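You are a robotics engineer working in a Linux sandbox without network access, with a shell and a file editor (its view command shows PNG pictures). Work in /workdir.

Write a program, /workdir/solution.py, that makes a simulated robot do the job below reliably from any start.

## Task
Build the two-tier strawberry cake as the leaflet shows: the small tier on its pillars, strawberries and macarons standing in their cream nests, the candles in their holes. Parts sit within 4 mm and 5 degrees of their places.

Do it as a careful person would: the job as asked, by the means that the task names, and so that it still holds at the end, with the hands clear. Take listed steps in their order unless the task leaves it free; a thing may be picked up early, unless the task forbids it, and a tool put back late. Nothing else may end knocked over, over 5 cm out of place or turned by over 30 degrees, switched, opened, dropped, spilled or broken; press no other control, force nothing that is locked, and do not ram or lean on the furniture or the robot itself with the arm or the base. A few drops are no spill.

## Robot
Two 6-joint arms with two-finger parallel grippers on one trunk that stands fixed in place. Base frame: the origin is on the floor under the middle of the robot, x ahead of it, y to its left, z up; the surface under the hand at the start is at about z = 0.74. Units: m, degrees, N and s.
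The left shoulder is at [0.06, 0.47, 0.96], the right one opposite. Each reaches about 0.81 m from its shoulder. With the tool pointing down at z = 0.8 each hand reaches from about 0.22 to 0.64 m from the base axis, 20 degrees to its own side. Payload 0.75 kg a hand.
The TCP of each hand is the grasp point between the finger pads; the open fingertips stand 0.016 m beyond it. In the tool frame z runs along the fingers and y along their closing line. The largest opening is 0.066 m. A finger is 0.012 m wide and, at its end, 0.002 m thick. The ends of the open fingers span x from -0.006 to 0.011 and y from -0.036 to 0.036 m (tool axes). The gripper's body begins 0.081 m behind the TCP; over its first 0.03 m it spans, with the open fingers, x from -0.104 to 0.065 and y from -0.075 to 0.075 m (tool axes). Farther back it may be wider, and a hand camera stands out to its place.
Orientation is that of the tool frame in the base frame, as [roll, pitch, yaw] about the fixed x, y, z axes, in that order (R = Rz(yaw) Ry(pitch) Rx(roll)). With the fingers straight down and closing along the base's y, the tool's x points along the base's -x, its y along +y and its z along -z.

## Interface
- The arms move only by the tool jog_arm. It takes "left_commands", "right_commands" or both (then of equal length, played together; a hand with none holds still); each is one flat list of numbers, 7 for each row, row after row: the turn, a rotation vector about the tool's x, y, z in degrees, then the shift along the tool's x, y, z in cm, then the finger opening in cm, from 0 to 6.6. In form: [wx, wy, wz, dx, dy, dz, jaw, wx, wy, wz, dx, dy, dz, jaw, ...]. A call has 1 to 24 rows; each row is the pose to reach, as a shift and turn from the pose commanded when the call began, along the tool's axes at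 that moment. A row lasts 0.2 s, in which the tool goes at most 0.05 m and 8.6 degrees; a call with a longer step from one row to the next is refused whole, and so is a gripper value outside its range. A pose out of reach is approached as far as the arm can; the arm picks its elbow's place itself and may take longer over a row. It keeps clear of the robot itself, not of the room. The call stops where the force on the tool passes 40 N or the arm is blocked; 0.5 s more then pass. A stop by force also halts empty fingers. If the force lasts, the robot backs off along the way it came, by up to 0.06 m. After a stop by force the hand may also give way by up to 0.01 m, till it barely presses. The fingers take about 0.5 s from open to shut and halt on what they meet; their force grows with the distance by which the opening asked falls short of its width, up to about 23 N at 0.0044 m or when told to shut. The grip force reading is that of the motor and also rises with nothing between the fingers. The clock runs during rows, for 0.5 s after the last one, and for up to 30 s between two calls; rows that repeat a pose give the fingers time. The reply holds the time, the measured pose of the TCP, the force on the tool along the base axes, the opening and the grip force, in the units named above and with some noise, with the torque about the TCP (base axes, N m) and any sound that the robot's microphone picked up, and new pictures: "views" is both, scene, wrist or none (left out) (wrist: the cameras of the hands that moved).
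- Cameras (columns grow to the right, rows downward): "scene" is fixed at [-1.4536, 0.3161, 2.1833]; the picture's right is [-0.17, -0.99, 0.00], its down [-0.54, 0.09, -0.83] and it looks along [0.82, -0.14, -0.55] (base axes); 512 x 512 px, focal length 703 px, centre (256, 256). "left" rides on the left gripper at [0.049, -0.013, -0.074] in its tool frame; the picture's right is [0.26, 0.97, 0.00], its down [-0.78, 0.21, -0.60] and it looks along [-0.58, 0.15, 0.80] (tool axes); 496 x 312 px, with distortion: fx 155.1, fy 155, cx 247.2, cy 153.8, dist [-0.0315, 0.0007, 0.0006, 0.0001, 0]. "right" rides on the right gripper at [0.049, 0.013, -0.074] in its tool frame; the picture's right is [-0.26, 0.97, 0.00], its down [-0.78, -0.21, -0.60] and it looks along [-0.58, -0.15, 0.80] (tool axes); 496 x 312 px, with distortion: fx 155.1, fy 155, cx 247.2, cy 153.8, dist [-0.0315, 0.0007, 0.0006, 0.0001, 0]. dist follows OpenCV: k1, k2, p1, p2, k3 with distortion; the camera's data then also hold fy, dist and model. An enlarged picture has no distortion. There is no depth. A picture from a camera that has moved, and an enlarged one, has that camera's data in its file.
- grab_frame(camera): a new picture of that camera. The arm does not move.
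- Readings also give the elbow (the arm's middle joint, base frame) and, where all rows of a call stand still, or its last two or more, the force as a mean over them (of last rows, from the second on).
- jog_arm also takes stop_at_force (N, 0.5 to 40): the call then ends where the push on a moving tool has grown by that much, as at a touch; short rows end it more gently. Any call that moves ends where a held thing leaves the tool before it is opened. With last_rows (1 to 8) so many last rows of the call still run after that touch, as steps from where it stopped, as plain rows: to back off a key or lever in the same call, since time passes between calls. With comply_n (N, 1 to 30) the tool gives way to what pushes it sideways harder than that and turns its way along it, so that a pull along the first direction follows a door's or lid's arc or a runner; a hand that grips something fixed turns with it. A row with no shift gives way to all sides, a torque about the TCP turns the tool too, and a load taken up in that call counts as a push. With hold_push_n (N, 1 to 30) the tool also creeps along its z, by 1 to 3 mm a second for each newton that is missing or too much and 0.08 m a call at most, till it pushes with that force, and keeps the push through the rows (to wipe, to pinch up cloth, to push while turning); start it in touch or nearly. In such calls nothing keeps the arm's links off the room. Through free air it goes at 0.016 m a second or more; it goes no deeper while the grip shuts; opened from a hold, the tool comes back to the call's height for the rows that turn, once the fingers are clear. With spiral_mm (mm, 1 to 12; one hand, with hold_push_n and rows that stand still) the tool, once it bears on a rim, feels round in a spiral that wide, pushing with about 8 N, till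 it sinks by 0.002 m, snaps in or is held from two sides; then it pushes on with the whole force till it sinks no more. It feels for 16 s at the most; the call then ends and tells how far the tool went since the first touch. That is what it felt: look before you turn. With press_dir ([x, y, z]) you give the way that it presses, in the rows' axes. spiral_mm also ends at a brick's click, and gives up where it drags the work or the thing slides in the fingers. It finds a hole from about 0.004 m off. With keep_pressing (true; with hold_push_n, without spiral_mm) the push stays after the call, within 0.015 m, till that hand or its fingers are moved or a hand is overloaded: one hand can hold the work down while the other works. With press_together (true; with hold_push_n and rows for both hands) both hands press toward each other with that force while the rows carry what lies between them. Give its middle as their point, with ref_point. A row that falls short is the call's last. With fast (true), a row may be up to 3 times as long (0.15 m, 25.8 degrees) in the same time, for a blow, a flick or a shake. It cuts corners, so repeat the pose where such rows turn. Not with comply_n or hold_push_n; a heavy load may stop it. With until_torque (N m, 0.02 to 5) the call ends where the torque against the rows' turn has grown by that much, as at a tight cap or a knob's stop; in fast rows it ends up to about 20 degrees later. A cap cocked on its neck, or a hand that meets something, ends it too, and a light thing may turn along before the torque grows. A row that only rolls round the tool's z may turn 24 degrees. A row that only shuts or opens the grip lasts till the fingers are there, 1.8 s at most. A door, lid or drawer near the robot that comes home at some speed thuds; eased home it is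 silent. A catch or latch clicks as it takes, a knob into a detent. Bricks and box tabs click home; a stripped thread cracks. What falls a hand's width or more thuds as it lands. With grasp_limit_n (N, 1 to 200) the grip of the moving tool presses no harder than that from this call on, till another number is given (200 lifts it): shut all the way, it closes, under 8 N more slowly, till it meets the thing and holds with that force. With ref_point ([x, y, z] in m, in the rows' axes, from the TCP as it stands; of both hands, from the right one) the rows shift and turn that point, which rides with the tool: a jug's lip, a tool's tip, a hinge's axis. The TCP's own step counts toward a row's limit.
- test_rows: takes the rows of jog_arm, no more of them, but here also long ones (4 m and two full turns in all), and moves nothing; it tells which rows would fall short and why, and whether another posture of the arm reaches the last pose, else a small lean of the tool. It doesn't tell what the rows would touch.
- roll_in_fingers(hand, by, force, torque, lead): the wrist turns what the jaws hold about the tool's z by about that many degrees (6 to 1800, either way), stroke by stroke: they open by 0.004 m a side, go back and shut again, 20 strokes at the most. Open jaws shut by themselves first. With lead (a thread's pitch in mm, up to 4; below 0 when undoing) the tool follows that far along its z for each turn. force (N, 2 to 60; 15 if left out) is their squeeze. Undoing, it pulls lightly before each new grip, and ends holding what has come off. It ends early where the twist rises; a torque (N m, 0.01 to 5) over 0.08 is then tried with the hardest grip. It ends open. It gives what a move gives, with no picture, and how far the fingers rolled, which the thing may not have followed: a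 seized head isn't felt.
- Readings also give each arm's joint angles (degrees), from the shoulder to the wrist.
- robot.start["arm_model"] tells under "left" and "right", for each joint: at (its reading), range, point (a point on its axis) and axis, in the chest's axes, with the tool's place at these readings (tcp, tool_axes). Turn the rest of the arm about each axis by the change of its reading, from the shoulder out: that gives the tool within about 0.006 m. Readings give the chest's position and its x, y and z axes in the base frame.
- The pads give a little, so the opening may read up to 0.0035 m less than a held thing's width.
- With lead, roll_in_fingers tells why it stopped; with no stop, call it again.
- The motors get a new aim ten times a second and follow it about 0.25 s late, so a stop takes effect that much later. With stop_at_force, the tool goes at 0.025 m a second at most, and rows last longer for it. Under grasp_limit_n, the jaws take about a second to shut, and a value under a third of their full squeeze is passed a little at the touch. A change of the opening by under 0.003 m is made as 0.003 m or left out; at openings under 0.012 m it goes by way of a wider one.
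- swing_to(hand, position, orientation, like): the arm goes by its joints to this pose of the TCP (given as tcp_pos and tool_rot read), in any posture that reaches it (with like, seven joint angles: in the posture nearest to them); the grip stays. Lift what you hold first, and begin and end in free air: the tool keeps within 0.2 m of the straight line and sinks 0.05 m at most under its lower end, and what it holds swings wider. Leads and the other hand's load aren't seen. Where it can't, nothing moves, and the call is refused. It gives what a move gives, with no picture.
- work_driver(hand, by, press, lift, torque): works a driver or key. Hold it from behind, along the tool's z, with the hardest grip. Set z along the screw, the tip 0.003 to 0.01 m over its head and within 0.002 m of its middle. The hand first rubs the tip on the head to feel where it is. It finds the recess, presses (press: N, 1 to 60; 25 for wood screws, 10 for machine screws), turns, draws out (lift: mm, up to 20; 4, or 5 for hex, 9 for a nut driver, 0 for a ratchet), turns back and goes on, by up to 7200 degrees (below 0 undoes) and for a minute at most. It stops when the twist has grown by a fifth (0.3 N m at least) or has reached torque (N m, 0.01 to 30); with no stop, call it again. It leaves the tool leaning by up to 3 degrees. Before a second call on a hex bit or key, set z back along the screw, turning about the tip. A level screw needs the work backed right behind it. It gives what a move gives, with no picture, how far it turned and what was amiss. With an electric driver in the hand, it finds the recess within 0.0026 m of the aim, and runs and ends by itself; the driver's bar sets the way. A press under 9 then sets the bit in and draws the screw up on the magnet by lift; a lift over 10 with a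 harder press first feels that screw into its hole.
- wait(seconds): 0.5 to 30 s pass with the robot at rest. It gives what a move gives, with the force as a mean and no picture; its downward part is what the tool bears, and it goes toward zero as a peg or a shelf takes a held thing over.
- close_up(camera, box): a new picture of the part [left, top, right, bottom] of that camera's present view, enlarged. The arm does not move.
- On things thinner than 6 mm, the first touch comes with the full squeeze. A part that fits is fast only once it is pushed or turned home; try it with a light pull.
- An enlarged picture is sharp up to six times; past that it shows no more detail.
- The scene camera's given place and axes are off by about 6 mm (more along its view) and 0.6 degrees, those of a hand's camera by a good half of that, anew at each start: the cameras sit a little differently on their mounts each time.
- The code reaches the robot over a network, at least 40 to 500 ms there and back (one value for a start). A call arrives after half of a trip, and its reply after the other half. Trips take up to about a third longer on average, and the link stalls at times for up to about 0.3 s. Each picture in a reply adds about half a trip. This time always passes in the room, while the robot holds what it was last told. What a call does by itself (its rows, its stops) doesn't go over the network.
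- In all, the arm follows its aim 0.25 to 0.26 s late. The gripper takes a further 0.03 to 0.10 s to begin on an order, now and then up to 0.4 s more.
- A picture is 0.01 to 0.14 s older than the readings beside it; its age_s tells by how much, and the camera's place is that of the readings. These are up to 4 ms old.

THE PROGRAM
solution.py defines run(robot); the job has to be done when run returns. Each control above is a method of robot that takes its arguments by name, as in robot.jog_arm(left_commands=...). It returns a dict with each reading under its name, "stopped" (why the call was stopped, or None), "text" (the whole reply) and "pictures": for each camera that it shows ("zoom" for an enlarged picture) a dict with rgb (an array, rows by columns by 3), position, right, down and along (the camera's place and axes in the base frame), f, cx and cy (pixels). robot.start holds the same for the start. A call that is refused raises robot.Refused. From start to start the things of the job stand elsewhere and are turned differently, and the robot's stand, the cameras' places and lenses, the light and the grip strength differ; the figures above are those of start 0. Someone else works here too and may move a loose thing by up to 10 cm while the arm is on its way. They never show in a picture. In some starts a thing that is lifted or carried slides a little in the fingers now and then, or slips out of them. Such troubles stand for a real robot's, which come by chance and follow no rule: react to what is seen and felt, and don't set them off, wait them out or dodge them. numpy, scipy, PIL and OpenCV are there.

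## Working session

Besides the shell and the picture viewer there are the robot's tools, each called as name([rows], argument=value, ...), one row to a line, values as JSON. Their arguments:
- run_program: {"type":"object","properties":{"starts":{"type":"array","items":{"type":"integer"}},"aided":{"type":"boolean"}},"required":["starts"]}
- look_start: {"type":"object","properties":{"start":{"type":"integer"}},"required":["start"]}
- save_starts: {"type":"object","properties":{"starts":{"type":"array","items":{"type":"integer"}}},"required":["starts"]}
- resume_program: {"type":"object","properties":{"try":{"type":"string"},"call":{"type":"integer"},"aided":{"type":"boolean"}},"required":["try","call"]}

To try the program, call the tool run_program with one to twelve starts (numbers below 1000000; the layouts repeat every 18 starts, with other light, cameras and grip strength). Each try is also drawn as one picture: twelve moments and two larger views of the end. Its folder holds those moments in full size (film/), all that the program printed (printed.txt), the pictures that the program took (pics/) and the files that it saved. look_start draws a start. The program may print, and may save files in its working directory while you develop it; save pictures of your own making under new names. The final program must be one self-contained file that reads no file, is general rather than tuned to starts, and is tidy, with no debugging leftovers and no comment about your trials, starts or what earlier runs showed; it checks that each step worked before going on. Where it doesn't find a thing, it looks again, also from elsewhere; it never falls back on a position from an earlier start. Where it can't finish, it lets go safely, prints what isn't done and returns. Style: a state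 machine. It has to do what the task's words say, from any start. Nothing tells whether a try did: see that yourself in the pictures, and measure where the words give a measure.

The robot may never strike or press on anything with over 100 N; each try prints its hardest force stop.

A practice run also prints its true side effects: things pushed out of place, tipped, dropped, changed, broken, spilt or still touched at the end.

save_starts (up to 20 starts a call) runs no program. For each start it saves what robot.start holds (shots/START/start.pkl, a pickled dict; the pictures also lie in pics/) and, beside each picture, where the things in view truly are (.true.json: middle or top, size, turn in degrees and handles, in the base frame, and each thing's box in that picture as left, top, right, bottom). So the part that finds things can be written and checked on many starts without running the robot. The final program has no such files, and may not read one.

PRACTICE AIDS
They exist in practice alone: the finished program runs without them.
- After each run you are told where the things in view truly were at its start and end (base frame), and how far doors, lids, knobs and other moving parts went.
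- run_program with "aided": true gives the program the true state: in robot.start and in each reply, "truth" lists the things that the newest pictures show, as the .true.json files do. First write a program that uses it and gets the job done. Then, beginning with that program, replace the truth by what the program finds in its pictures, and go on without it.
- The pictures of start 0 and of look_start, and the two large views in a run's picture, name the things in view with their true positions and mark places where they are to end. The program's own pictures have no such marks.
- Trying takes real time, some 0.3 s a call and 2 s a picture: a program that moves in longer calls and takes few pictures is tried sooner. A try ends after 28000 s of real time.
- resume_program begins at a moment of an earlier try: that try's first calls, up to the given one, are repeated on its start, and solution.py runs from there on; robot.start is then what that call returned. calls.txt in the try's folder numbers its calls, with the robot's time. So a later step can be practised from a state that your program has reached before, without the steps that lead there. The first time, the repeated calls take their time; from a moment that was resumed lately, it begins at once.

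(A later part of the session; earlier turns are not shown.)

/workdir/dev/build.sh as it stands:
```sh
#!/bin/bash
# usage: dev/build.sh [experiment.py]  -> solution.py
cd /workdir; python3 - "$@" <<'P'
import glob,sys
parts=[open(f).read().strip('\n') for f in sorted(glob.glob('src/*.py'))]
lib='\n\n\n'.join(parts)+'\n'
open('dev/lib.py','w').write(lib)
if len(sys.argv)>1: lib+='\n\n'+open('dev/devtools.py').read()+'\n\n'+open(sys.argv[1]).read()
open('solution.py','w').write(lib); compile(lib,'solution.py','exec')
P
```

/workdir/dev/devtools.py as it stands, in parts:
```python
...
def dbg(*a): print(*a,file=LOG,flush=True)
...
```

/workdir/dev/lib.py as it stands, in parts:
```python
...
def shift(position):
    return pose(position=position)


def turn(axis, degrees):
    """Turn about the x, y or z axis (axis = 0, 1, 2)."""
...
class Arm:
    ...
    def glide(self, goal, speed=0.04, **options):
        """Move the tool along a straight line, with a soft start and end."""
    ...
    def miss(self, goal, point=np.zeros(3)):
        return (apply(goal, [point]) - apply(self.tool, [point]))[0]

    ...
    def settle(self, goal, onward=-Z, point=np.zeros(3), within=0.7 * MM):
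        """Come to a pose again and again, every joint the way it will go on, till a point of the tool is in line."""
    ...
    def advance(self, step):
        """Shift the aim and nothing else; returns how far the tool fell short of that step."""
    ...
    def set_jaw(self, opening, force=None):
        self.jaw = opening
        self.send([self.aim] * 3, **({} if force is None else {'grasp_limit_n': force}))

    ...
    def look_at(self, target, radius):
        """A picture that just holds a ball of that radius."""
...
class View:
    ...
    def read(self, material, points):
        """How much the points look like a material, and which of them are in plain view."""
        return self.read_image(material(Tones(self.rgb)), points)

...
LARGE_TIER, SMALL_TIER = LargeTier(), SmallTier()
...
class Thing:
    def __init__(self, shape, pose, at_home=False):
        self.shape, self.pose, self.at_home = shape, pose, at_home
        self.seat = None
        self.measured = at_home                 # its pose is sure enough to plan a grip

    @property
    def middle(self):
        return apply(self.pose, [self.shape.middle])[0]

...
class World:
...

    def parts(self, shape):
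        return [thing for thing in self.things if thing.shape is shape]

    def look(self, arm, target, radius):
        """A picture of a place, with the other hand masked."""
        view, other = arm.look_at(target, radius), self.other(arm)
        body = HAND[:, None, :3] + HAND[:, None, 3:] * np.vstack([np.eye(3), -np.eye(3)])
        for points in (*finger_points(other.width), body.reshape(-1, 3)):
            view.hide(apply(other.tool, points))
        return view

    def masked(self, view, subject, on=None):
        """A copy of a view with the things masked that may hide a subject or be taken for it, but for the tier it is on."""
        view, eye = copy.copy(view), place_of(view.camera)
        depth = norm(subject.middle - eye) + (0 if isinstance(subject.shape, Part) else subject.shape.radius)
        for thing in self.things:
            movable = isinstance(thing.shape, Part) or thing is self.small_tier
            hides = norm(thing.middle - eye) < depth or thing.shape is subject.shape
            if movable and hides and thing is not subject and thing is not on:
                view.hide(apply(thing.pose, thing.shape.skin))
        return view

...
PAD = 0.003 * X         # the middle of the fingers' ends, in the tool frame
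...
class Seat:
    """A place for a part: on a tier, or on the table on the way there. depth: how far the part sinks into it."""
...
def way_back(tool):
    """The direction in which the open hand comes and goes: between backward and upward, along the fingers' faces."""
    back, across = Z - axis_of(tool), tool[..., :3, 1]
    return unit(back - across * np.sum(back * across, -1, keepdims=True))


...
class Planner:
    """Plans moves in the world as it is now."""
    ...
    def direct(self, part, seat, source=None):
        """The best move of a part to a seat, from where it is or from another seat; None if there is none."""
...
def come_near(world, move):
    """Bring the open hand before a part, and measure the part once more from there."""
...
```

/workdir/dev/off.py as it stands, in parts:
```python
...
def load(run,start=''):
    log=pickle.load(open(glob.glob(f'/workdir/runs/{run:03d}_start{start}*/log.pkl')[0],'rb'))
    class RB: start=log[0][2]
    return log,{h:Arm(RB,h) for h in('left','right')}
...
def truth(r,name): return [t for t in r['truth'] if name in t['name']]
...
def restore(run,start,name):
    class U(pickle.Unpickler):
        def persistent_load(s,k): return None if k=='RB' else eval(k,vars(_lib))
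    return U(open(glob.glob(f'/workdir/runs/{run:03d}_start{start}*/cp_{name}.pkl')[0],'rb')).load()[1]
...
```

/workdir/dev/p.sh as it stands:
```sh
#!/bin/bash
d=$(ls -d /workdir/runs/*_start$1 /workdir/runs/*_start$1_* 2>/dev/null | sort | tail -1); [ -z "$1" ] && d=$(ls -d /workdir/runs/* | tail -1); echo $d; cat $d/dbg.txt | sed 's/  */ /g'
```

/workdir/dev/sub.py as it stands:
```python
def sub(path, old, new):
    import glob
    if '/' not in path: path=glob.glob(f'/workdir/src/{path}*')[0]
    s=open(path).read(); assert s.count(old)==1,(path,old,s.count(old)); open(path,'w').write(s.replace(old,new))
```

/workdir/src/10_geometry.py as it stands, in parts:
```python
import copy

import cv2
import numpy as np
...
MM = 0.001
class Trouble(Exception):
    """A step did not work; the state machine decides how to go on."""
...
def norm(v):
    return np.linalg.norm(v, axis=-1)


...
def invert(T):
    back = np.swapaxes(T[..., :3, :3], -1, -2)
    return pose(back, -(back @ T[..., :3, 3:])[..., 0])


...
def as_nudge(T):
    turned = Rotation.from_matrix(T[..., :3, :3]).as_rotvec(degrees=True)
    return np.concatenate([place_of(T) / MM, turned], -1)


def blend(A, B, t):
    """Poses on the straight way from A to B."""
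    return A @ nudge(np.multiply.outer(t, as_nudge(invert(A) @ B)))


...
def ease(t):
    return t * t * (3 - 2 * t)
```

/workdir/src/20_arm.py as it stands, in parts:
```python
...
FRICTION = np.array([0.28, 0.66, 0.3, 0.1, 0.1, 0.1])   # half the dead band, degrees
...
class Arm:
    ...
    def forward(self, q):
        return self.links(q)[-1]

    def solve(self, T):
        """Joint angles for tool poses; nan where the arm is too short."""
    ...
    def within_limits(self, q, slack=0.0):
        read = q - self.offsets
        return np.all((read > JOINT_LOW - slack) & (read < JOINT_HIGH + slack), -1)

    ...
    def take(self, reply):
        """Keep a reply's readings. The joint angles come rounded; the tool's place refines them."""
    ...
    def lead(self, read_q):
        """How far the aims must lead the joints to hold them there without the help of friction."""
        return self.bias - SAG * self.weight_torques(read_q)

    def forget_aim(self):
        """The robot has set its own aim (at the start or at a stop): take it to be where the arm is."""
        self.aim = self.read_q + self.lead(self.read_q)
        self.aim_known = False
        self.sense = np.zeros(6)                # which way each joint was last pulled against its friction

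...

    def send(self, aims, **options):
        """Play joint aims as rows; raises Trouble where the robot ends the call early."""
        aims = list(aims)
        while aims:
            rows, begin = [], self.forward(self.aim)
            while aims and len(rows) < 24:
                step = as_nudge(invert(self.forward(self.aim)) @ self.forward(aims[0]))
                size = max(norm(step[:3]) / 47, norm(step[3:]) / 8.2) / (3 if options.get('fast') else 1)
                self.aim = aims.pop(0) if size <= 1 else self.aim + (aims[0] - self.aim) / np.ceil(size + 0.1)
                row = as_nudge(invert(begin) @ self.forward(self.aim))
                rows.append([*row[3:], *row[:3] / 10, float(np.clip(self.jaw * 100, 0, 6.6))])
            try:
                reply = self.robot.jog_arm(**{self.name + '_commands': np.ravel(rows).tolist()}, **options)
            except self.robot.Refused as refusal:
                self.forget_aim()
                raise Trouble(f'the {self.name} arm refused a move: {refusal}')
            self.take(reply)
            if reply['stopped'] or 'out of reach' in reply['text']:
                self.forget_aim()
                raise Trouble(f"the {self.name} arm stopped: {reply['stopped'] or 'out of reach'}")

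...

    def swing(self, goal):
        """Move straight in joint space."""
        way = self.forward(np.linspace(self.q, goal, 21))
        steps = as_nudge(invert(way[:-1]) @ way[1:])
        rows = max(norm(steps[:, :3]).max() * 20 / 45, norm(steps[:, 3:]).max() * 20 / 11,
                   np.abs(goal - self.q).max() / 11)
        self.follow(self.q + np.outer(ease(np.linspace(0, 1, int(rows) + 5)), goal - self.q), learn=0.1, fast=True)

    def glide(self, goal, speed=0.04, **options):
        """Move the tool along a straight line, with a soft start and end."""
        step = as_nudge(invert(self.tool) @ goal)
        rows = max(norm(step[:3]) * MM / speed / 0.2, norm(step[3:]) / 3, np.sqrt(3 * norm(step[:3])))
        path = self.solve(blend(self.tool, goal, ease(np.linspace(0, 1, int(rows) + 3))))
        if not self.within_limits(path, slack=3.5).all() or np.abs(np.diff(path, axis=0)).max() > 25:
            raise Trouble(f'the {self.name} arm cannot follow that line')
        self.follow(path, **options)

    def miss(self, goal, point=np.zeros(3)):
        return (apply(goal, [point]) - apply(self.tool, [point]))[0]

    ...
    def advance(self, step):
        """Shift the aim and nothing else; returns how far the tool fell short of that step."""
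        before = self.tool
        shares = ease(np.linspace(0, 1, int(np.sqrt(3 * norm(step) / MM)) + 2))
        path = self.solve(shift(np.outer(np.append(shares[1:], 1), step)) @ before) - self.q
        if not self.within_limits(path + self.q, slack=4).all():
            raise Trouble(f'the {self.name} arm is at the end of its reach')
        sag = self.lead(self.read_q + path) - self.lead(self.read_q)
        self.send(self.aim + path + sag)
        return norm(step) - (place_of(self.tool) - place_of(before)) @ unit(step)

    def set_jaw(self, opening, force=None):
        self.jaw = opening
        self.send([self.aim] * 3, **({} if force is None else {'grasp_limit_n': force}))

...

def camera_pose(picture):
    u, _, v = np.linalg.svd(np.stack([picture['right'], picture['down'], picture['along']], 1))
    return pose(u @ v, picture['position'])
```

View /workdir/dev/m.png

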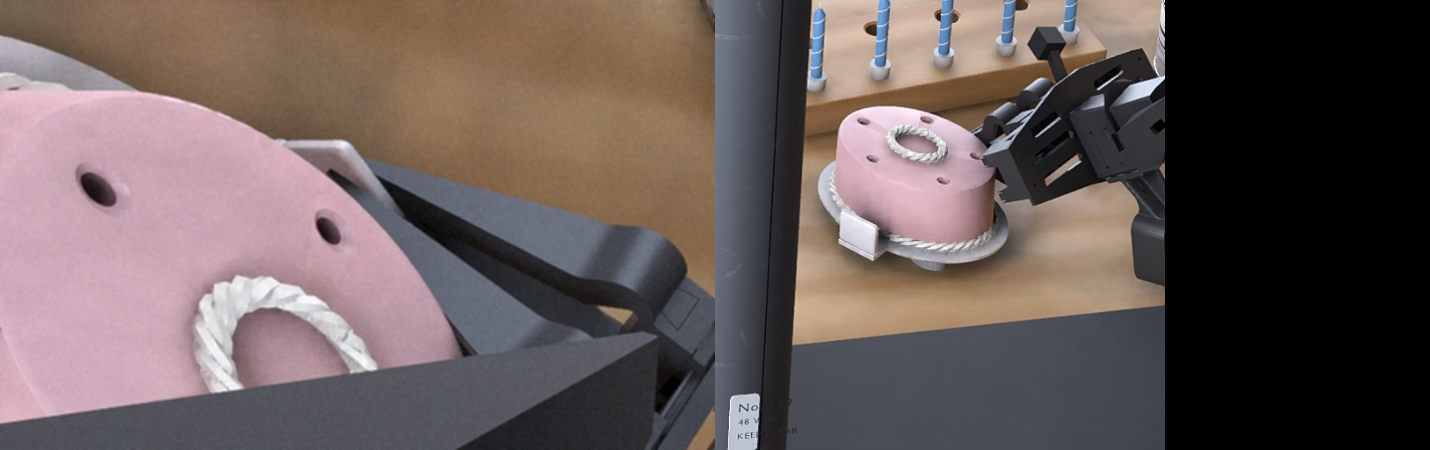

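```bash
cd /workdir/dev; python3 - <<'E'
from off import *
log=pickle.load(open('/workdir/runs/031_start0/log.pkl','rb'))
for n,k,r in log[-7:]:
    if isinstance(r,dict) and 'text' in r: print(n,truth(r,'small') if 'truth' in r else '', r['text'][:60].replace('\n',' '))
print(log[-1][2]['text'][:900]); print(log[-1][2].keys())
E
cat > e3.py <<'E'
F=12
def st(name='small'): t=truth(RB.truth,name); return t and (t[0]['centre'],t[0]['yaw'],t[0]['tilt'])
def experiment(rb):
    w=restore(f'027_start0','strawberry'); t=w.small_tier; t.at_home=False
    seat=Seat(SMALL_TIER,w.cake,shift(.105*Z)@turn(2,-90),.01); m=Planner(w).direct(t,seat); a=m.arm
    come_near(w,m); dbg(st())
    goal=m.part_pose@m.pick; back=way_back(goal); before=shift(.028*back)@goal; a.jaw=.013
    a.glide(before); a.settle(before,-back,PAD); a.advance(-back*(a.miss(goal,PAD)@-back))
    a.set_jaw(0,F); dbg(a.width,rb.last['right_grip_force'],st())
    for k in (.01,.02,.04,.04,.04,.02,0):
        a.glide(shift(k*Z)@goal); a.look_at(t.middle,.1); dbg(k,a.width,rb.last['right_grip_force'],st(),a.force,a.miss(shift(k*Z)@goal)*1000)
    a.set_jaw(.013); a.glide(shift(.06*back)@goal); dbg(st())
E
./build.sh dev/e3.py
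```

```text
jog_arm [{'name': 'small cake tier', 'centre': [0.382, -0.251, 0.774], 'size': [0.168, 0.134, 0.068], 'yaw': -51.0, 'tilt': 0, 'foot_top_z': [0.74, 0.808]}] time_s: 716.0 left_tcp_pos: [0.5376, 0.0812, 0.9042] left_to
wait [{'name': 'small cake tier', 'centre': [0.383, -0.251, 0.774], 'size': [0.168, 0.134, 0.068], 'yaw': -52.0, 'tilt': 0, 'foot_top_z': [0.739, 0.809]}] time_s: 719.6 left_tcp_pos: [0.5375, 0.0811, 0.9041] left_to
jog_arm [{'name': 'small cake tier', 'centre': [0.383, -0.251, 0.774], 'size': [0.168, 0.134, 0.068], 'yaw': -52.0, 'tilt': 0, 'foot_top_z': [0.739, 0.809]}] time_s: 723.7 left_tcp_pos: [0.3812, -0.223, 0.9756] left_to
close_up [{'name': 'small cake tier', 'centre': [0.383, -0.251, 0.774], 'size': [0.168, 0.134, 0.068], 'yaw': -52.0, 'tilt': 0, 'foot_top_z': [0.739, 0.809]}] 4.69 times; it has an f, cx and cy of its own
close_up [{'name': 'small cake tier', 'centre': [0.383, -0.251, 0.774], 'size': [0.168, 0.134, 0.068], 'yaw': -52.0, 'tilt': 0, 'foot_top_z': [0.739, 0.809]}] 6.02 times; it has an f, cx and cy of its own
jog_arm [{'name': 'small cake tier', 'centre': [0.383, -0.249, 0.774], 'size': [0.168, 0.134, 0.068], 'yaw': -52.0, 'tilt': 0, 'foot_top_z': [0.74, 0.808]}] time_s: 725.2 left_tcp_pos: [0.3812, -0.2232, 0.9757] left_t
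jog_arm [{'name': 'small cake tier', 'centre': [0.383, -0.249, 0.774], 'size': [0.168, 0.134, 0.068], 'yaw': -52.0, 'tilt': 0, 'foot_top_z': [0.74, 0.808]}] time_s: 729.2 left_tcp_pos: [0.3809, -0.2235, 0.9759] left_t
time_s: 729.2
left_tcp_pos: [0.3809, -0.2235, 0.9759]
left_tool_rot: [117.4, -26.0, 7.4]
left_ft_force: [-6.0, 11.5, 0.9]
left_torque: [0.04, 0.17, -0.01]
left_gripper_width: 0.066
left_grip_force: 0.1
left_joint angles: [63.7, 56.8, 0.0, 36.2, 14.9, 22.2, -135.1]
left_elbow: [0.1861, 0.216, 1.0742]
right_tcp_pos: [0.403, -0.3201, 0.8295]
right_tool_rot: [-178.3, -54.0, 41.1]
right_ft_force: [3.1, 3.0, -7.8]
right_torque: [0.06, -0.11, 0.07]
right_gripper_width: 0.013
right_grip_force: 0.1
right_joint angles: [9.9, 15.6, 0.0, 146.8, 136.5, 40.2, 16.0]
right_elbow: [0.1959, -0.4458, 1.2331]
right joints allow a turn about the tool's z of: [160.0, -190.0]
chest position: [0.0, -0.0001, 0.9599]
chest axes: [[1.0, 0.0, 0.0], [0.0, 1.0, 0.0], [0.0, 0.0, 1.0]]
dict_keys(['stopped', 'text', 'time_s', 'left_tcp_pos', 'left_tool_rot', 'left_ft_force', 'left_torque', 'left_gripper_width', 'left_grip_force', 'left_joint angles', 'left_elbow', 'right_tcp_pos', 'right_tool_rot', 'right_ft_force', 'right_torque', 'right_gripper_width', 'right_grip_force', 'right_joint angles', 'right_elbow', "right joints allow a turn about the tool's z of", 'chest position', 'chest axes', 'truth', 'pictures'])
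```

resume_program(try="027_start0", call=390, aided=true)

```text
start 0: the program ran to its end; ended at 736 s after 26 calls; force stops 0; side effects: tc upper broken; picture: runs/032_start0/film.png
truly, at the start (base frame, m): large cake tier middle [0.545, 0.018, 0.781], turned -92.0 degrees; small cake tier middle [0.382, -0.251, 0.774], turned -52.0 degrees; cake pillar middle [0.578, -0.243, 0.798], turned -82.0 degrees; cake pillar middle [0.585, -0.295, 0.798], turned -82.0 degrees; cake pillar middle [0.593, -0.346, 0.798], turned -82.0 degrees; cake pillar middle [0.6, -0.398, 0.798], turned -82.0 degrees; birthday candle middle [0.525, -0.237, 0.788], turned -82.0 degrees; birthday candle middle [0.531, -0.282, 0.788], turned -82.0 degrees; birthday candle middle [0.538, -0.328, 0.788], turned -82.0 degrees; birthday candle middle [0.544, -0.373, 0.788], turned -82.0 degrees; birthday candle middle [0.55, -0.419, 0.788], turned -82.0 degrees; hulled strawberry middle [0.284, 0.009, 0.759], turned -70.0 degrees; hulled strawberry middle [0.505, 0.239, 0.767], turned 152.0 degrees; hulled strawberry middle [0.692, 0.319, 0.759], turned -104.0 degrees; hulled strawberry middle [0.314, 0.123, 0.759], turned 47.0 degrees; hulled strawberry middle [0.684, 0.242, 0.759], turned 104.0 degrees
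truly, at the end (base frame, m): large cake tier middle [0.545, 0.018, 0.781], turned -92.0 degrees; small cake tier middle [0.382, -0.251, 0.774], turned -53.0 degrees; cake pillar middle [0.575, 0.047, 0.818], turned 6.0 degrees; cake pillar middle [0.515, 0.049, 0.818], turned -26.0 degrees; cake pillar middle [0.574, -0.013, 0.818], turned -28.0 degrees; cake pillar middle [0.513, -0.011, 0.818], turned -27.0 degrees; birthday candle middle [0.524, -0.237, 0.788], turned -82.0 degrees; birthday candle middle [0.531, -0.282, 0.788], turned -82.0 degrees; birthday candle middle [0.537, -0.328, 0.788], turned -82.0 degrees; birthday candle middle [0.544, -0.373, 0.788], turned -82.0 degrees; birthday candle middle [0.55, -0.419, 0.788], turned -82.0 degrees; hulled strawberry middle [0.482, -0.041, 0.835], turned -146.0 degrees; hulled strawberry middle [0.487, 0.08, 0.835], turned 138.0 degrees; hulled strawberry middle [0.692, 0.319, 0.759], turned -104.0 degrees; hulled strawberry middle [0.604, -0.043, 0.835], turned 27.0 degrees; hulled strawberry middle [0.607, 0.077, 0.835], turned 88.0 degrees
```

```bash
cd /workdir; dev/p.sh 0
```

```text
/workdir/runs/032_start0
 [394] near sup 0.82 [125] [102] [-0.7 0. -1. 0.4 -0.4 0.5]
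([0.382, -0.251, 0.774], -52.0, 0)
0.0053 9.1 ([0.381, -0.251, 0.774], -51.0, 0)
0.01 0.0055 12.6 ([0.379, -0.253, 0.775], -52.0, 5) [ 3.8 1.6 -10.8] [1.35 2.15 1.54]
0.02 0.007 13.0 ([0.378, -0.254, 0.777], -50.0, 11) [ 2.3 -0.1 -12.3] [1.78 1.61 0.58]
0.04 0.007 13.1 ([0.379, -0.253, 0.795], -50.0, 12) [ 4.2 0.3 -11.8] [0.21 0.38 1.58]
0.04 0.007 13.3 ([0.379, -0.253, 0.796], -50.0, 12) [ 1.4 0.1 -11.4] [0.4 0.47 0.43]
0.04 0.0073 13.1 ([0.38, -0.253, 0.798], -50.0, 12) [ 1.2 2.2 -0.1] [-1.11 -0.86 -2.06]
0.02 0.007 13.0 ([0.377, -0.256, 0.775], -49.0, 12) [-2.7 -1.1 2.9] [1.35 2.89 1.68]
0 0.0045 10.5 ([0.382, -0.254, 0.774], -52.0, 0) [-3.8 -2.4 2.6] [-1.2 2.72 -1.24]
([0.382, -0.251, 0.774], -53.0, 0)
real 42 cpu 1 sim 736.4 {'jog_arm': array([18. , 37.28]), 'close_up': array([8. , 4.12])}
```

```bash
cd /workdir/dev; sed -i 's/^F=12/F=9/; s/for k in (.01,.02,.04,.04,.04,.02,0):/for k in (0,0):/' e3.py; ./build.sh dev/e3.py
```

```text
(no output)
```

resume_program(try="027_start0", call=390, aided=true)

```text
start 0: the program ran to its end; ended at 726 s after 17 calls; force stops 0; side effects: none; picture: runs/033_start0/film.png
truly, at the start (base frame, m): large cake tier middle [0.545, 0.018, 0.781], turned -92.0 degrees; small cake tier middle [0.382, -0.251, 0.774], turned -52.0 degrees; cake pillar middle [0.578, -0.243, 0.798], turned -82.0 degrees; cake pillar middle [0.585, -0.295, 0.798], turned -82.0 degrees; cake pillar middle [0.593, -0.346, 0.798], turned -82.0 degrees; cake pillar middle [0.6, -0.398, 0.798], turned -82.0 degrees; birthday candle middle [0.525, -0.237, 0.788], turned -82.0 degrees; birthday candle middle [0.531, -0.282, 0.788], turned -82.0 degrees; birthday candle middle [0.538, -0.328, 0.788], turned -82.0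 degrees; birthday candle middle [0.544, -0.373, 0.788], turned -82.0 degrees; birthday candle middle [0.55, -0.419, 0.788], turned -82.0 degrees; hulled strawberry middle [0.284, 0.009, 0.759], turned -70.0 degrees; hulled strawberry middle [0.505, 0.239, 0.767], turned 152.0 degrees; hulled strawberry middle [0.692, 0.319, 0.759], turned -104.0 degrees; hulled strawberry middle [0.314, 0.123, 0.759], turned 47.0 degrees; hulled strawberry middle [0.684, 0.242, 0.759], turned 104.0 degrees
truly, at the end (base frame, m): large cake tier middle [0.545, 0.018, 0.781], turned -92.0 degrees; small cake tier middle [0.381, -0.25, 0.774], turned -51.0 degrees; cake pillar middle [0.575, 0.047, 0.818], turned 6.0 degrees; cake pillar middle [0.515, 0.049, 0.818], turned -26.0 degrees; cake pillar middle [0.574, -0.013, 0.818], turned -28.0 degrees; cake pillar middle [0.513, -0.011, 0.818], turned -27.0 degrees; birthday candle middle [0.524, -0.237, 0.788], turned -82.0 degrees; birthday candle middle [0.531, -0.282, 0.788], turned -82.0 degrees; birthday candle middle [0.537, -0.328, 0.788], turned -82.0 degrees; birthday candle middle [0.544, -0.373, 0.788], turned -82.0 degrees; birthday candle middle [0.55, -0.419, 0.788], turned -82.0 degrees; hulled strawberry middle [0.482, -0.041, 0.835], turned -146.0 degrees; hulled strawberry middle [0.487, 0.08, 0.835], turned 138.0 degrees; hulled strawberry middle [0.692, 0.319, 0.759], turned -104.0 degrees; hulled strawberry middle [0.604, -0.043, 0.835], turned 27.0 degrees; hulled strawberry middle [0.607, 0.077, 0.835], turned 88.0 degrees
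```

```bash
cd /workdir; dev/p.sh 0
```

```text
/workdir/runs/033_start0
 [394] near sup 0.83 [123] [102] [-0.7 0. -1. 0.4 -0.4 0.5]
([0.382, -0.251, 0.774], -52.0, 0)
0.005 7.8 ([0.382, -0.252, 0.774], -51.0, 0)
0 0.005 7.7 ([0.381, -0.252, 0.774], -51.0, 0) [-1.7 1.3 -3.7] [-0.01 0.61 -0.4 ]
0 0.005 7.3 ([0.381, -0.252, 0.774], -51.0, 0) [-1.2 -1.1 0.9] [-0.1 0.48 -0.55]
([0.381, -0.25, 0.774], -51.0, 0)
real 26 cpu 1 sim 725.5 {'jog_arm': array([14. , 24.12]), 'close_up': array([3. , 1.64])}
```

```bash
cd /workdir/dev; sed -i 's/^F=9/F=15/' e3.py; ./build.sh dev/e3.py
```

```text
(no output)
```

resume_program(try="027_start0", call=390, aided=true)

```text
start 0: the program ran to its end; ended at 722 s after 16 calls; force stops 0; side effects: none; picture: runs/034_start0/film.png
truly, at the start (base frame, m): large cake tier middle [0.545, 0.018, 0.781], turned -92.0 degrees; small cake tier middle [0.382, -0.251, 0.774], turned -52.0 degrees; cake pillar middle [0.578, -0.243, 0.798], turned -82.0 degrees; cake pillar middle [0.585, -0.295, 0.798], turned -82.0 degrees; cake pillar middle [0.593, -0.346, 0.798], turned -82.0 degrees; cake pillar middle [0.6, -0.398, 0.798], turned -82.0 degrees; birthday candle middle [0.525, -0.237, 0.788], turned -82.0 degrees; birthday candle middle [0.531, -0.282, 0.788], turned -82.0 degrees; birthday candle middle [0.538, -0.328, 0.788], turned -82.0 degrees; birthday candle middle [0.544, -0.373, 0.788], turned -82.0 degrees; birthday candle middle [0.55, -0.419, 0.788], turned -82.0 degrees; hulled strawberry middle [0.284, 0.009, 0.759], turned -70.0 degrees; hulled strawberry middle [0.505, 0.239, 0.767], turned 152.0 degrees; hulled strawberry middle [0.692, 0.319, 0.759], turned -104.0 degrees; hulled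 strawberry middle [0.314, 0.123, 0.759], turned 47.0 degrees; hulled strawberry middle [0.684, 0.242, 0.759], turned 104.0 degrees
truly, at the end (base frame, m): large cake tier middle [0.545, 0.018, 0.781], turned -92.0 degrees; small cake tier middle [0.379, -0.25, 0.774], turned -52.0 degrees; cake pillar middle [0.575, 0.047, 0.818], turned 6.0 degrees; cake pillar middle [0.515, 0.049, 0.818], turned -26.0 degrees; cake pillar middle [0.574, -0.013, 0.818], turned -28.0 degrees; cake pillar middle [0.513, -0.011, 0.818], turned -27.0 degrees; birthday candle middle [0.524, -0.237, 0.788], turned -82.0 degrees; birthday candle middle [0.531, -0.282, 0.788], turned -82.0 degrees; birthday candle middle [0.537, -0.328, 0.788], turned -82.0 degrees; birthday candle middle [0.544, -0.373, 0.788], turned -82.0 degrees; birthday candle middle [0.55, -0.419, 0.788], turned -82.0 degrees; hulled strawberry middle [0.482, -0.041, 0.835], turned -146.0 degrees; hulled strawberry middle [0.487, 0.08, 0.835], turned 138.0 degrees; hulled strawberry middle [0.692, 0.319, 0.759], turned -104.0 degrees; hulled strawberry middle [0.604, -0.043, 0.835], turned 27.0 degrees; hulled strawberry middle [0.607, 0.077, 0.835], turned 88.0 degrees
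```

```bash
cd /workdir; dev/p.sh 0
```

```text
/workdir/runs/034_start0
 [394] near sup 0.83 [123] [102] [-0.6 0. -1. 0.4 -0.4 0.5]
([0.382, -0.251, 0.774], -52.0, 0)
0.005 12.2 ([0.381, -0.251, 0.774], -51.0, 0)
0 0.0045 13.2 ([0.381, -0.252, 0.774], -51.0, 0) [ 3.9 2. -3.8] [-0.1 -0.18 -0.4 ]
0 0.0045 13.9 ([0.38, -0.252, 0.774], -51.0, 0) [-0.3 -0.9 -6. ] [ 0.5 -0.15 -0.7 ]
([0.379, -0.25, 0.774], -52.0, 0)
real 27 cpu 1 sim 722.3 {'jog_arm': array([13. , 24.67]), 'close_up': array([3. , 1.7])}
```

```bash
cd /workdir; python3 - <<'E'
import sys; sys.path.insert(0,'dev')
from sub import sub
s=open('src/20_arm.py').read()
a=s.index('    def send(self, aims'); b=s.index('    def swing(self, goal)')
s=s[:a]+'''    def aims_along(self, path):
        """Aims for a path of true joint angles; they lead each joint by its friction band while it moves."""
        path = np.vstack([path, path[-1]]) - self.offsets
        speed = np.diff(path[:-1], axis=0)
        direction = np.clip(30 * speed / np.maximum(np.abs(speed).max(0), 1e-9), -1, 1)
        direction = np.vstack([direction[:1] / 2, direction, direction[-1:]]) * (np.abs(speed).sum(0) > 0.12)
        self.sense = direction[-1]
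        return path + self.lead(path) + FRICTION * direction

    def joints_along(self, tools):
        path = self.solve(tools)
        if not self.within_limits(path, slack=3.5).all() or np.abs(np.diff(path, axis=0)).max() > 25:
            raise Trouble(f'the {self.name} arm cannot follow that line')
        return path

    def follow(self, path, **options):
        follow({self: path}, **options)

'''+s[b:]
a=s.index('    def glide(self'); b=s.index('    def miss(self')
s=s[:a]+'''    def glide(self, goal, speed=0.04):
        """Move the tool along a straight line."""
        self.follow(self.joints_along(blend(self.tool, goal, soft_shares(self.tool, goal, speed))))

'''+s[b:]
s=s.replace('''        self.send(self.aim + path + sag)''','''        send({self: self.aim + path + sag})''')
s=s.replace('''        self.send([self.aim] * 3, **(''','''        send({self: [self.aim] * 3}, **(''')
s=s.replace('''def camera_pose(picture):''','''def soft_shares(start, goal, speed):
    """How far along a straight move each row is, with a soft start and end."""
    step = as_nudge(invert(start) @ goal)
    rows = max(norm(step[:3]) * MM / speed / 0.2, norm(step[3:]) / 3, np.sqrt(3 * norm(step[:3])))
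    return ease(np.linspace(0, 1, int(rows) + 3))


def send(aims, **options):
    """Play each arm's joint aims as rows, together; raises Trouble where the robot ends the call early."""
    arms, aims = list(aims), list(np.stack(list(aims.values()), 1))
    robot, aim = arms[0].robot, np.array([arm.aim for arm in arms])

    def tools(joints):
        return np.array([arm.forward(q) for arm, q in zip(arms, joints)])

    while aims:
        rows, begin = [], tools(aim)
        while aims and len(rows) < 24:
            steps = as_nudge(invert(tools(aim)) @ tools(aims[0]))
            size = max(norm(steps[:, :3]).max() / 47, norm(steps[:, 3:]).max() / 8.2) / (3 if options.get('fast') else 1)
            aim = aims.pop(0) if size <= 1 else aim + (aims[0] - aim) / np.ceil(size + 0.1)
            row = as_nudge(invert(begin) @ tools(aim))
            rows.append(np.column_stack([row[:, 3:], row[:, :3] / 10, [min(arm.jaw * 100, 6.6) for arm in arms]]))
        commands = {arm.name + '_commands': own.ravel().tolist() for arm, own in zip(arms, np.swapaxes(rows, 0, 1))}
        try:
            reply = robot.jog_arm(**commands, **options)
            fault = reply['stopped'] or ('out of reach' in reply['text'] and 'out of reach')
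        except robot.Refused as refusal:
            reply, fault = None, f'refused ({refusal})'
        for arm, own in zip(arms, aim):
            arm.aim = own
            if reply:
                arm.take(reply)
            if fault:
                arm.forget_aim()
        if fault:
            raise Trouble(f'a move ended early: {fault}')


def follow(paths, learn=0.25, **options):
    """Move arms through true joint angles, beginning at the present ones. The last miss refines their models."""
    send({arm: arm.aims_along(path) for arm, path in paths.items()}, **options)
    for arm, path in paths.items():
        arm.bias += learn * (np.abs(arm.sense) > 0.3) * np.clip(path[-1] - arm.q, -0.8, 0.8)


def camera_pose(picture):''')
open('src/20_arm.py','w').write(s)
sub('55','''        self.shape, self.pose, self.at_home = shape, pose, at_home
        self.seat = None
        self.measured = at_home                 # its pose is sure enough to plan a grip
''','''        self.shape, self.pose, self.at_home = shape, pose, at_home
        self.seat = None
        self.measured = at_home                 # its pose is sure enough to plan a grip

    def rides_on(self, tier):
        return bool(self.seat and self.seat.tier) and (self.seat.tier is tier or self.seat.tier.rides_on(tier))
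''')
sub('55','''    def parts(self, shape):
        return [thing for thing in self.things if thing.shape is shape]
''','''    def parts(self, shape):
        return [thing for thing in self.things if thing.shape is shape]

    def stack(self, tier):
        return [tier] + [thing for thing in self.things if thing.rides_on(tier)]

    def move(self, tier, pose):
        """Note a tier's new pose; what stands on it has moved along."""
        change = pose @ invert(tier.pose)
        for thing in self.stack(tier):
            thing.pose = change @ thing.pose

    @contextmanager
    def supposing(self, tier, pose):
        before = tier.pose
        self.move(tier, pose)
        try:
            yield
        finally:
            self.move(tier, before)
''')
sub('10','import copy\n','import copy\nfrom contextlib import contextmanager\n')
E
head -5 src/10_geometry.py; ls src
```

```text
import copy
from contextlib import contextmanager

import cv2
import numpy as np
10_geometry.py
20_arm.py
30_vision.py
40_shapes.py
50_calibration.py
55_world.py
60_search.py
65_looking.py
70_planning.py
80_handling.py
```

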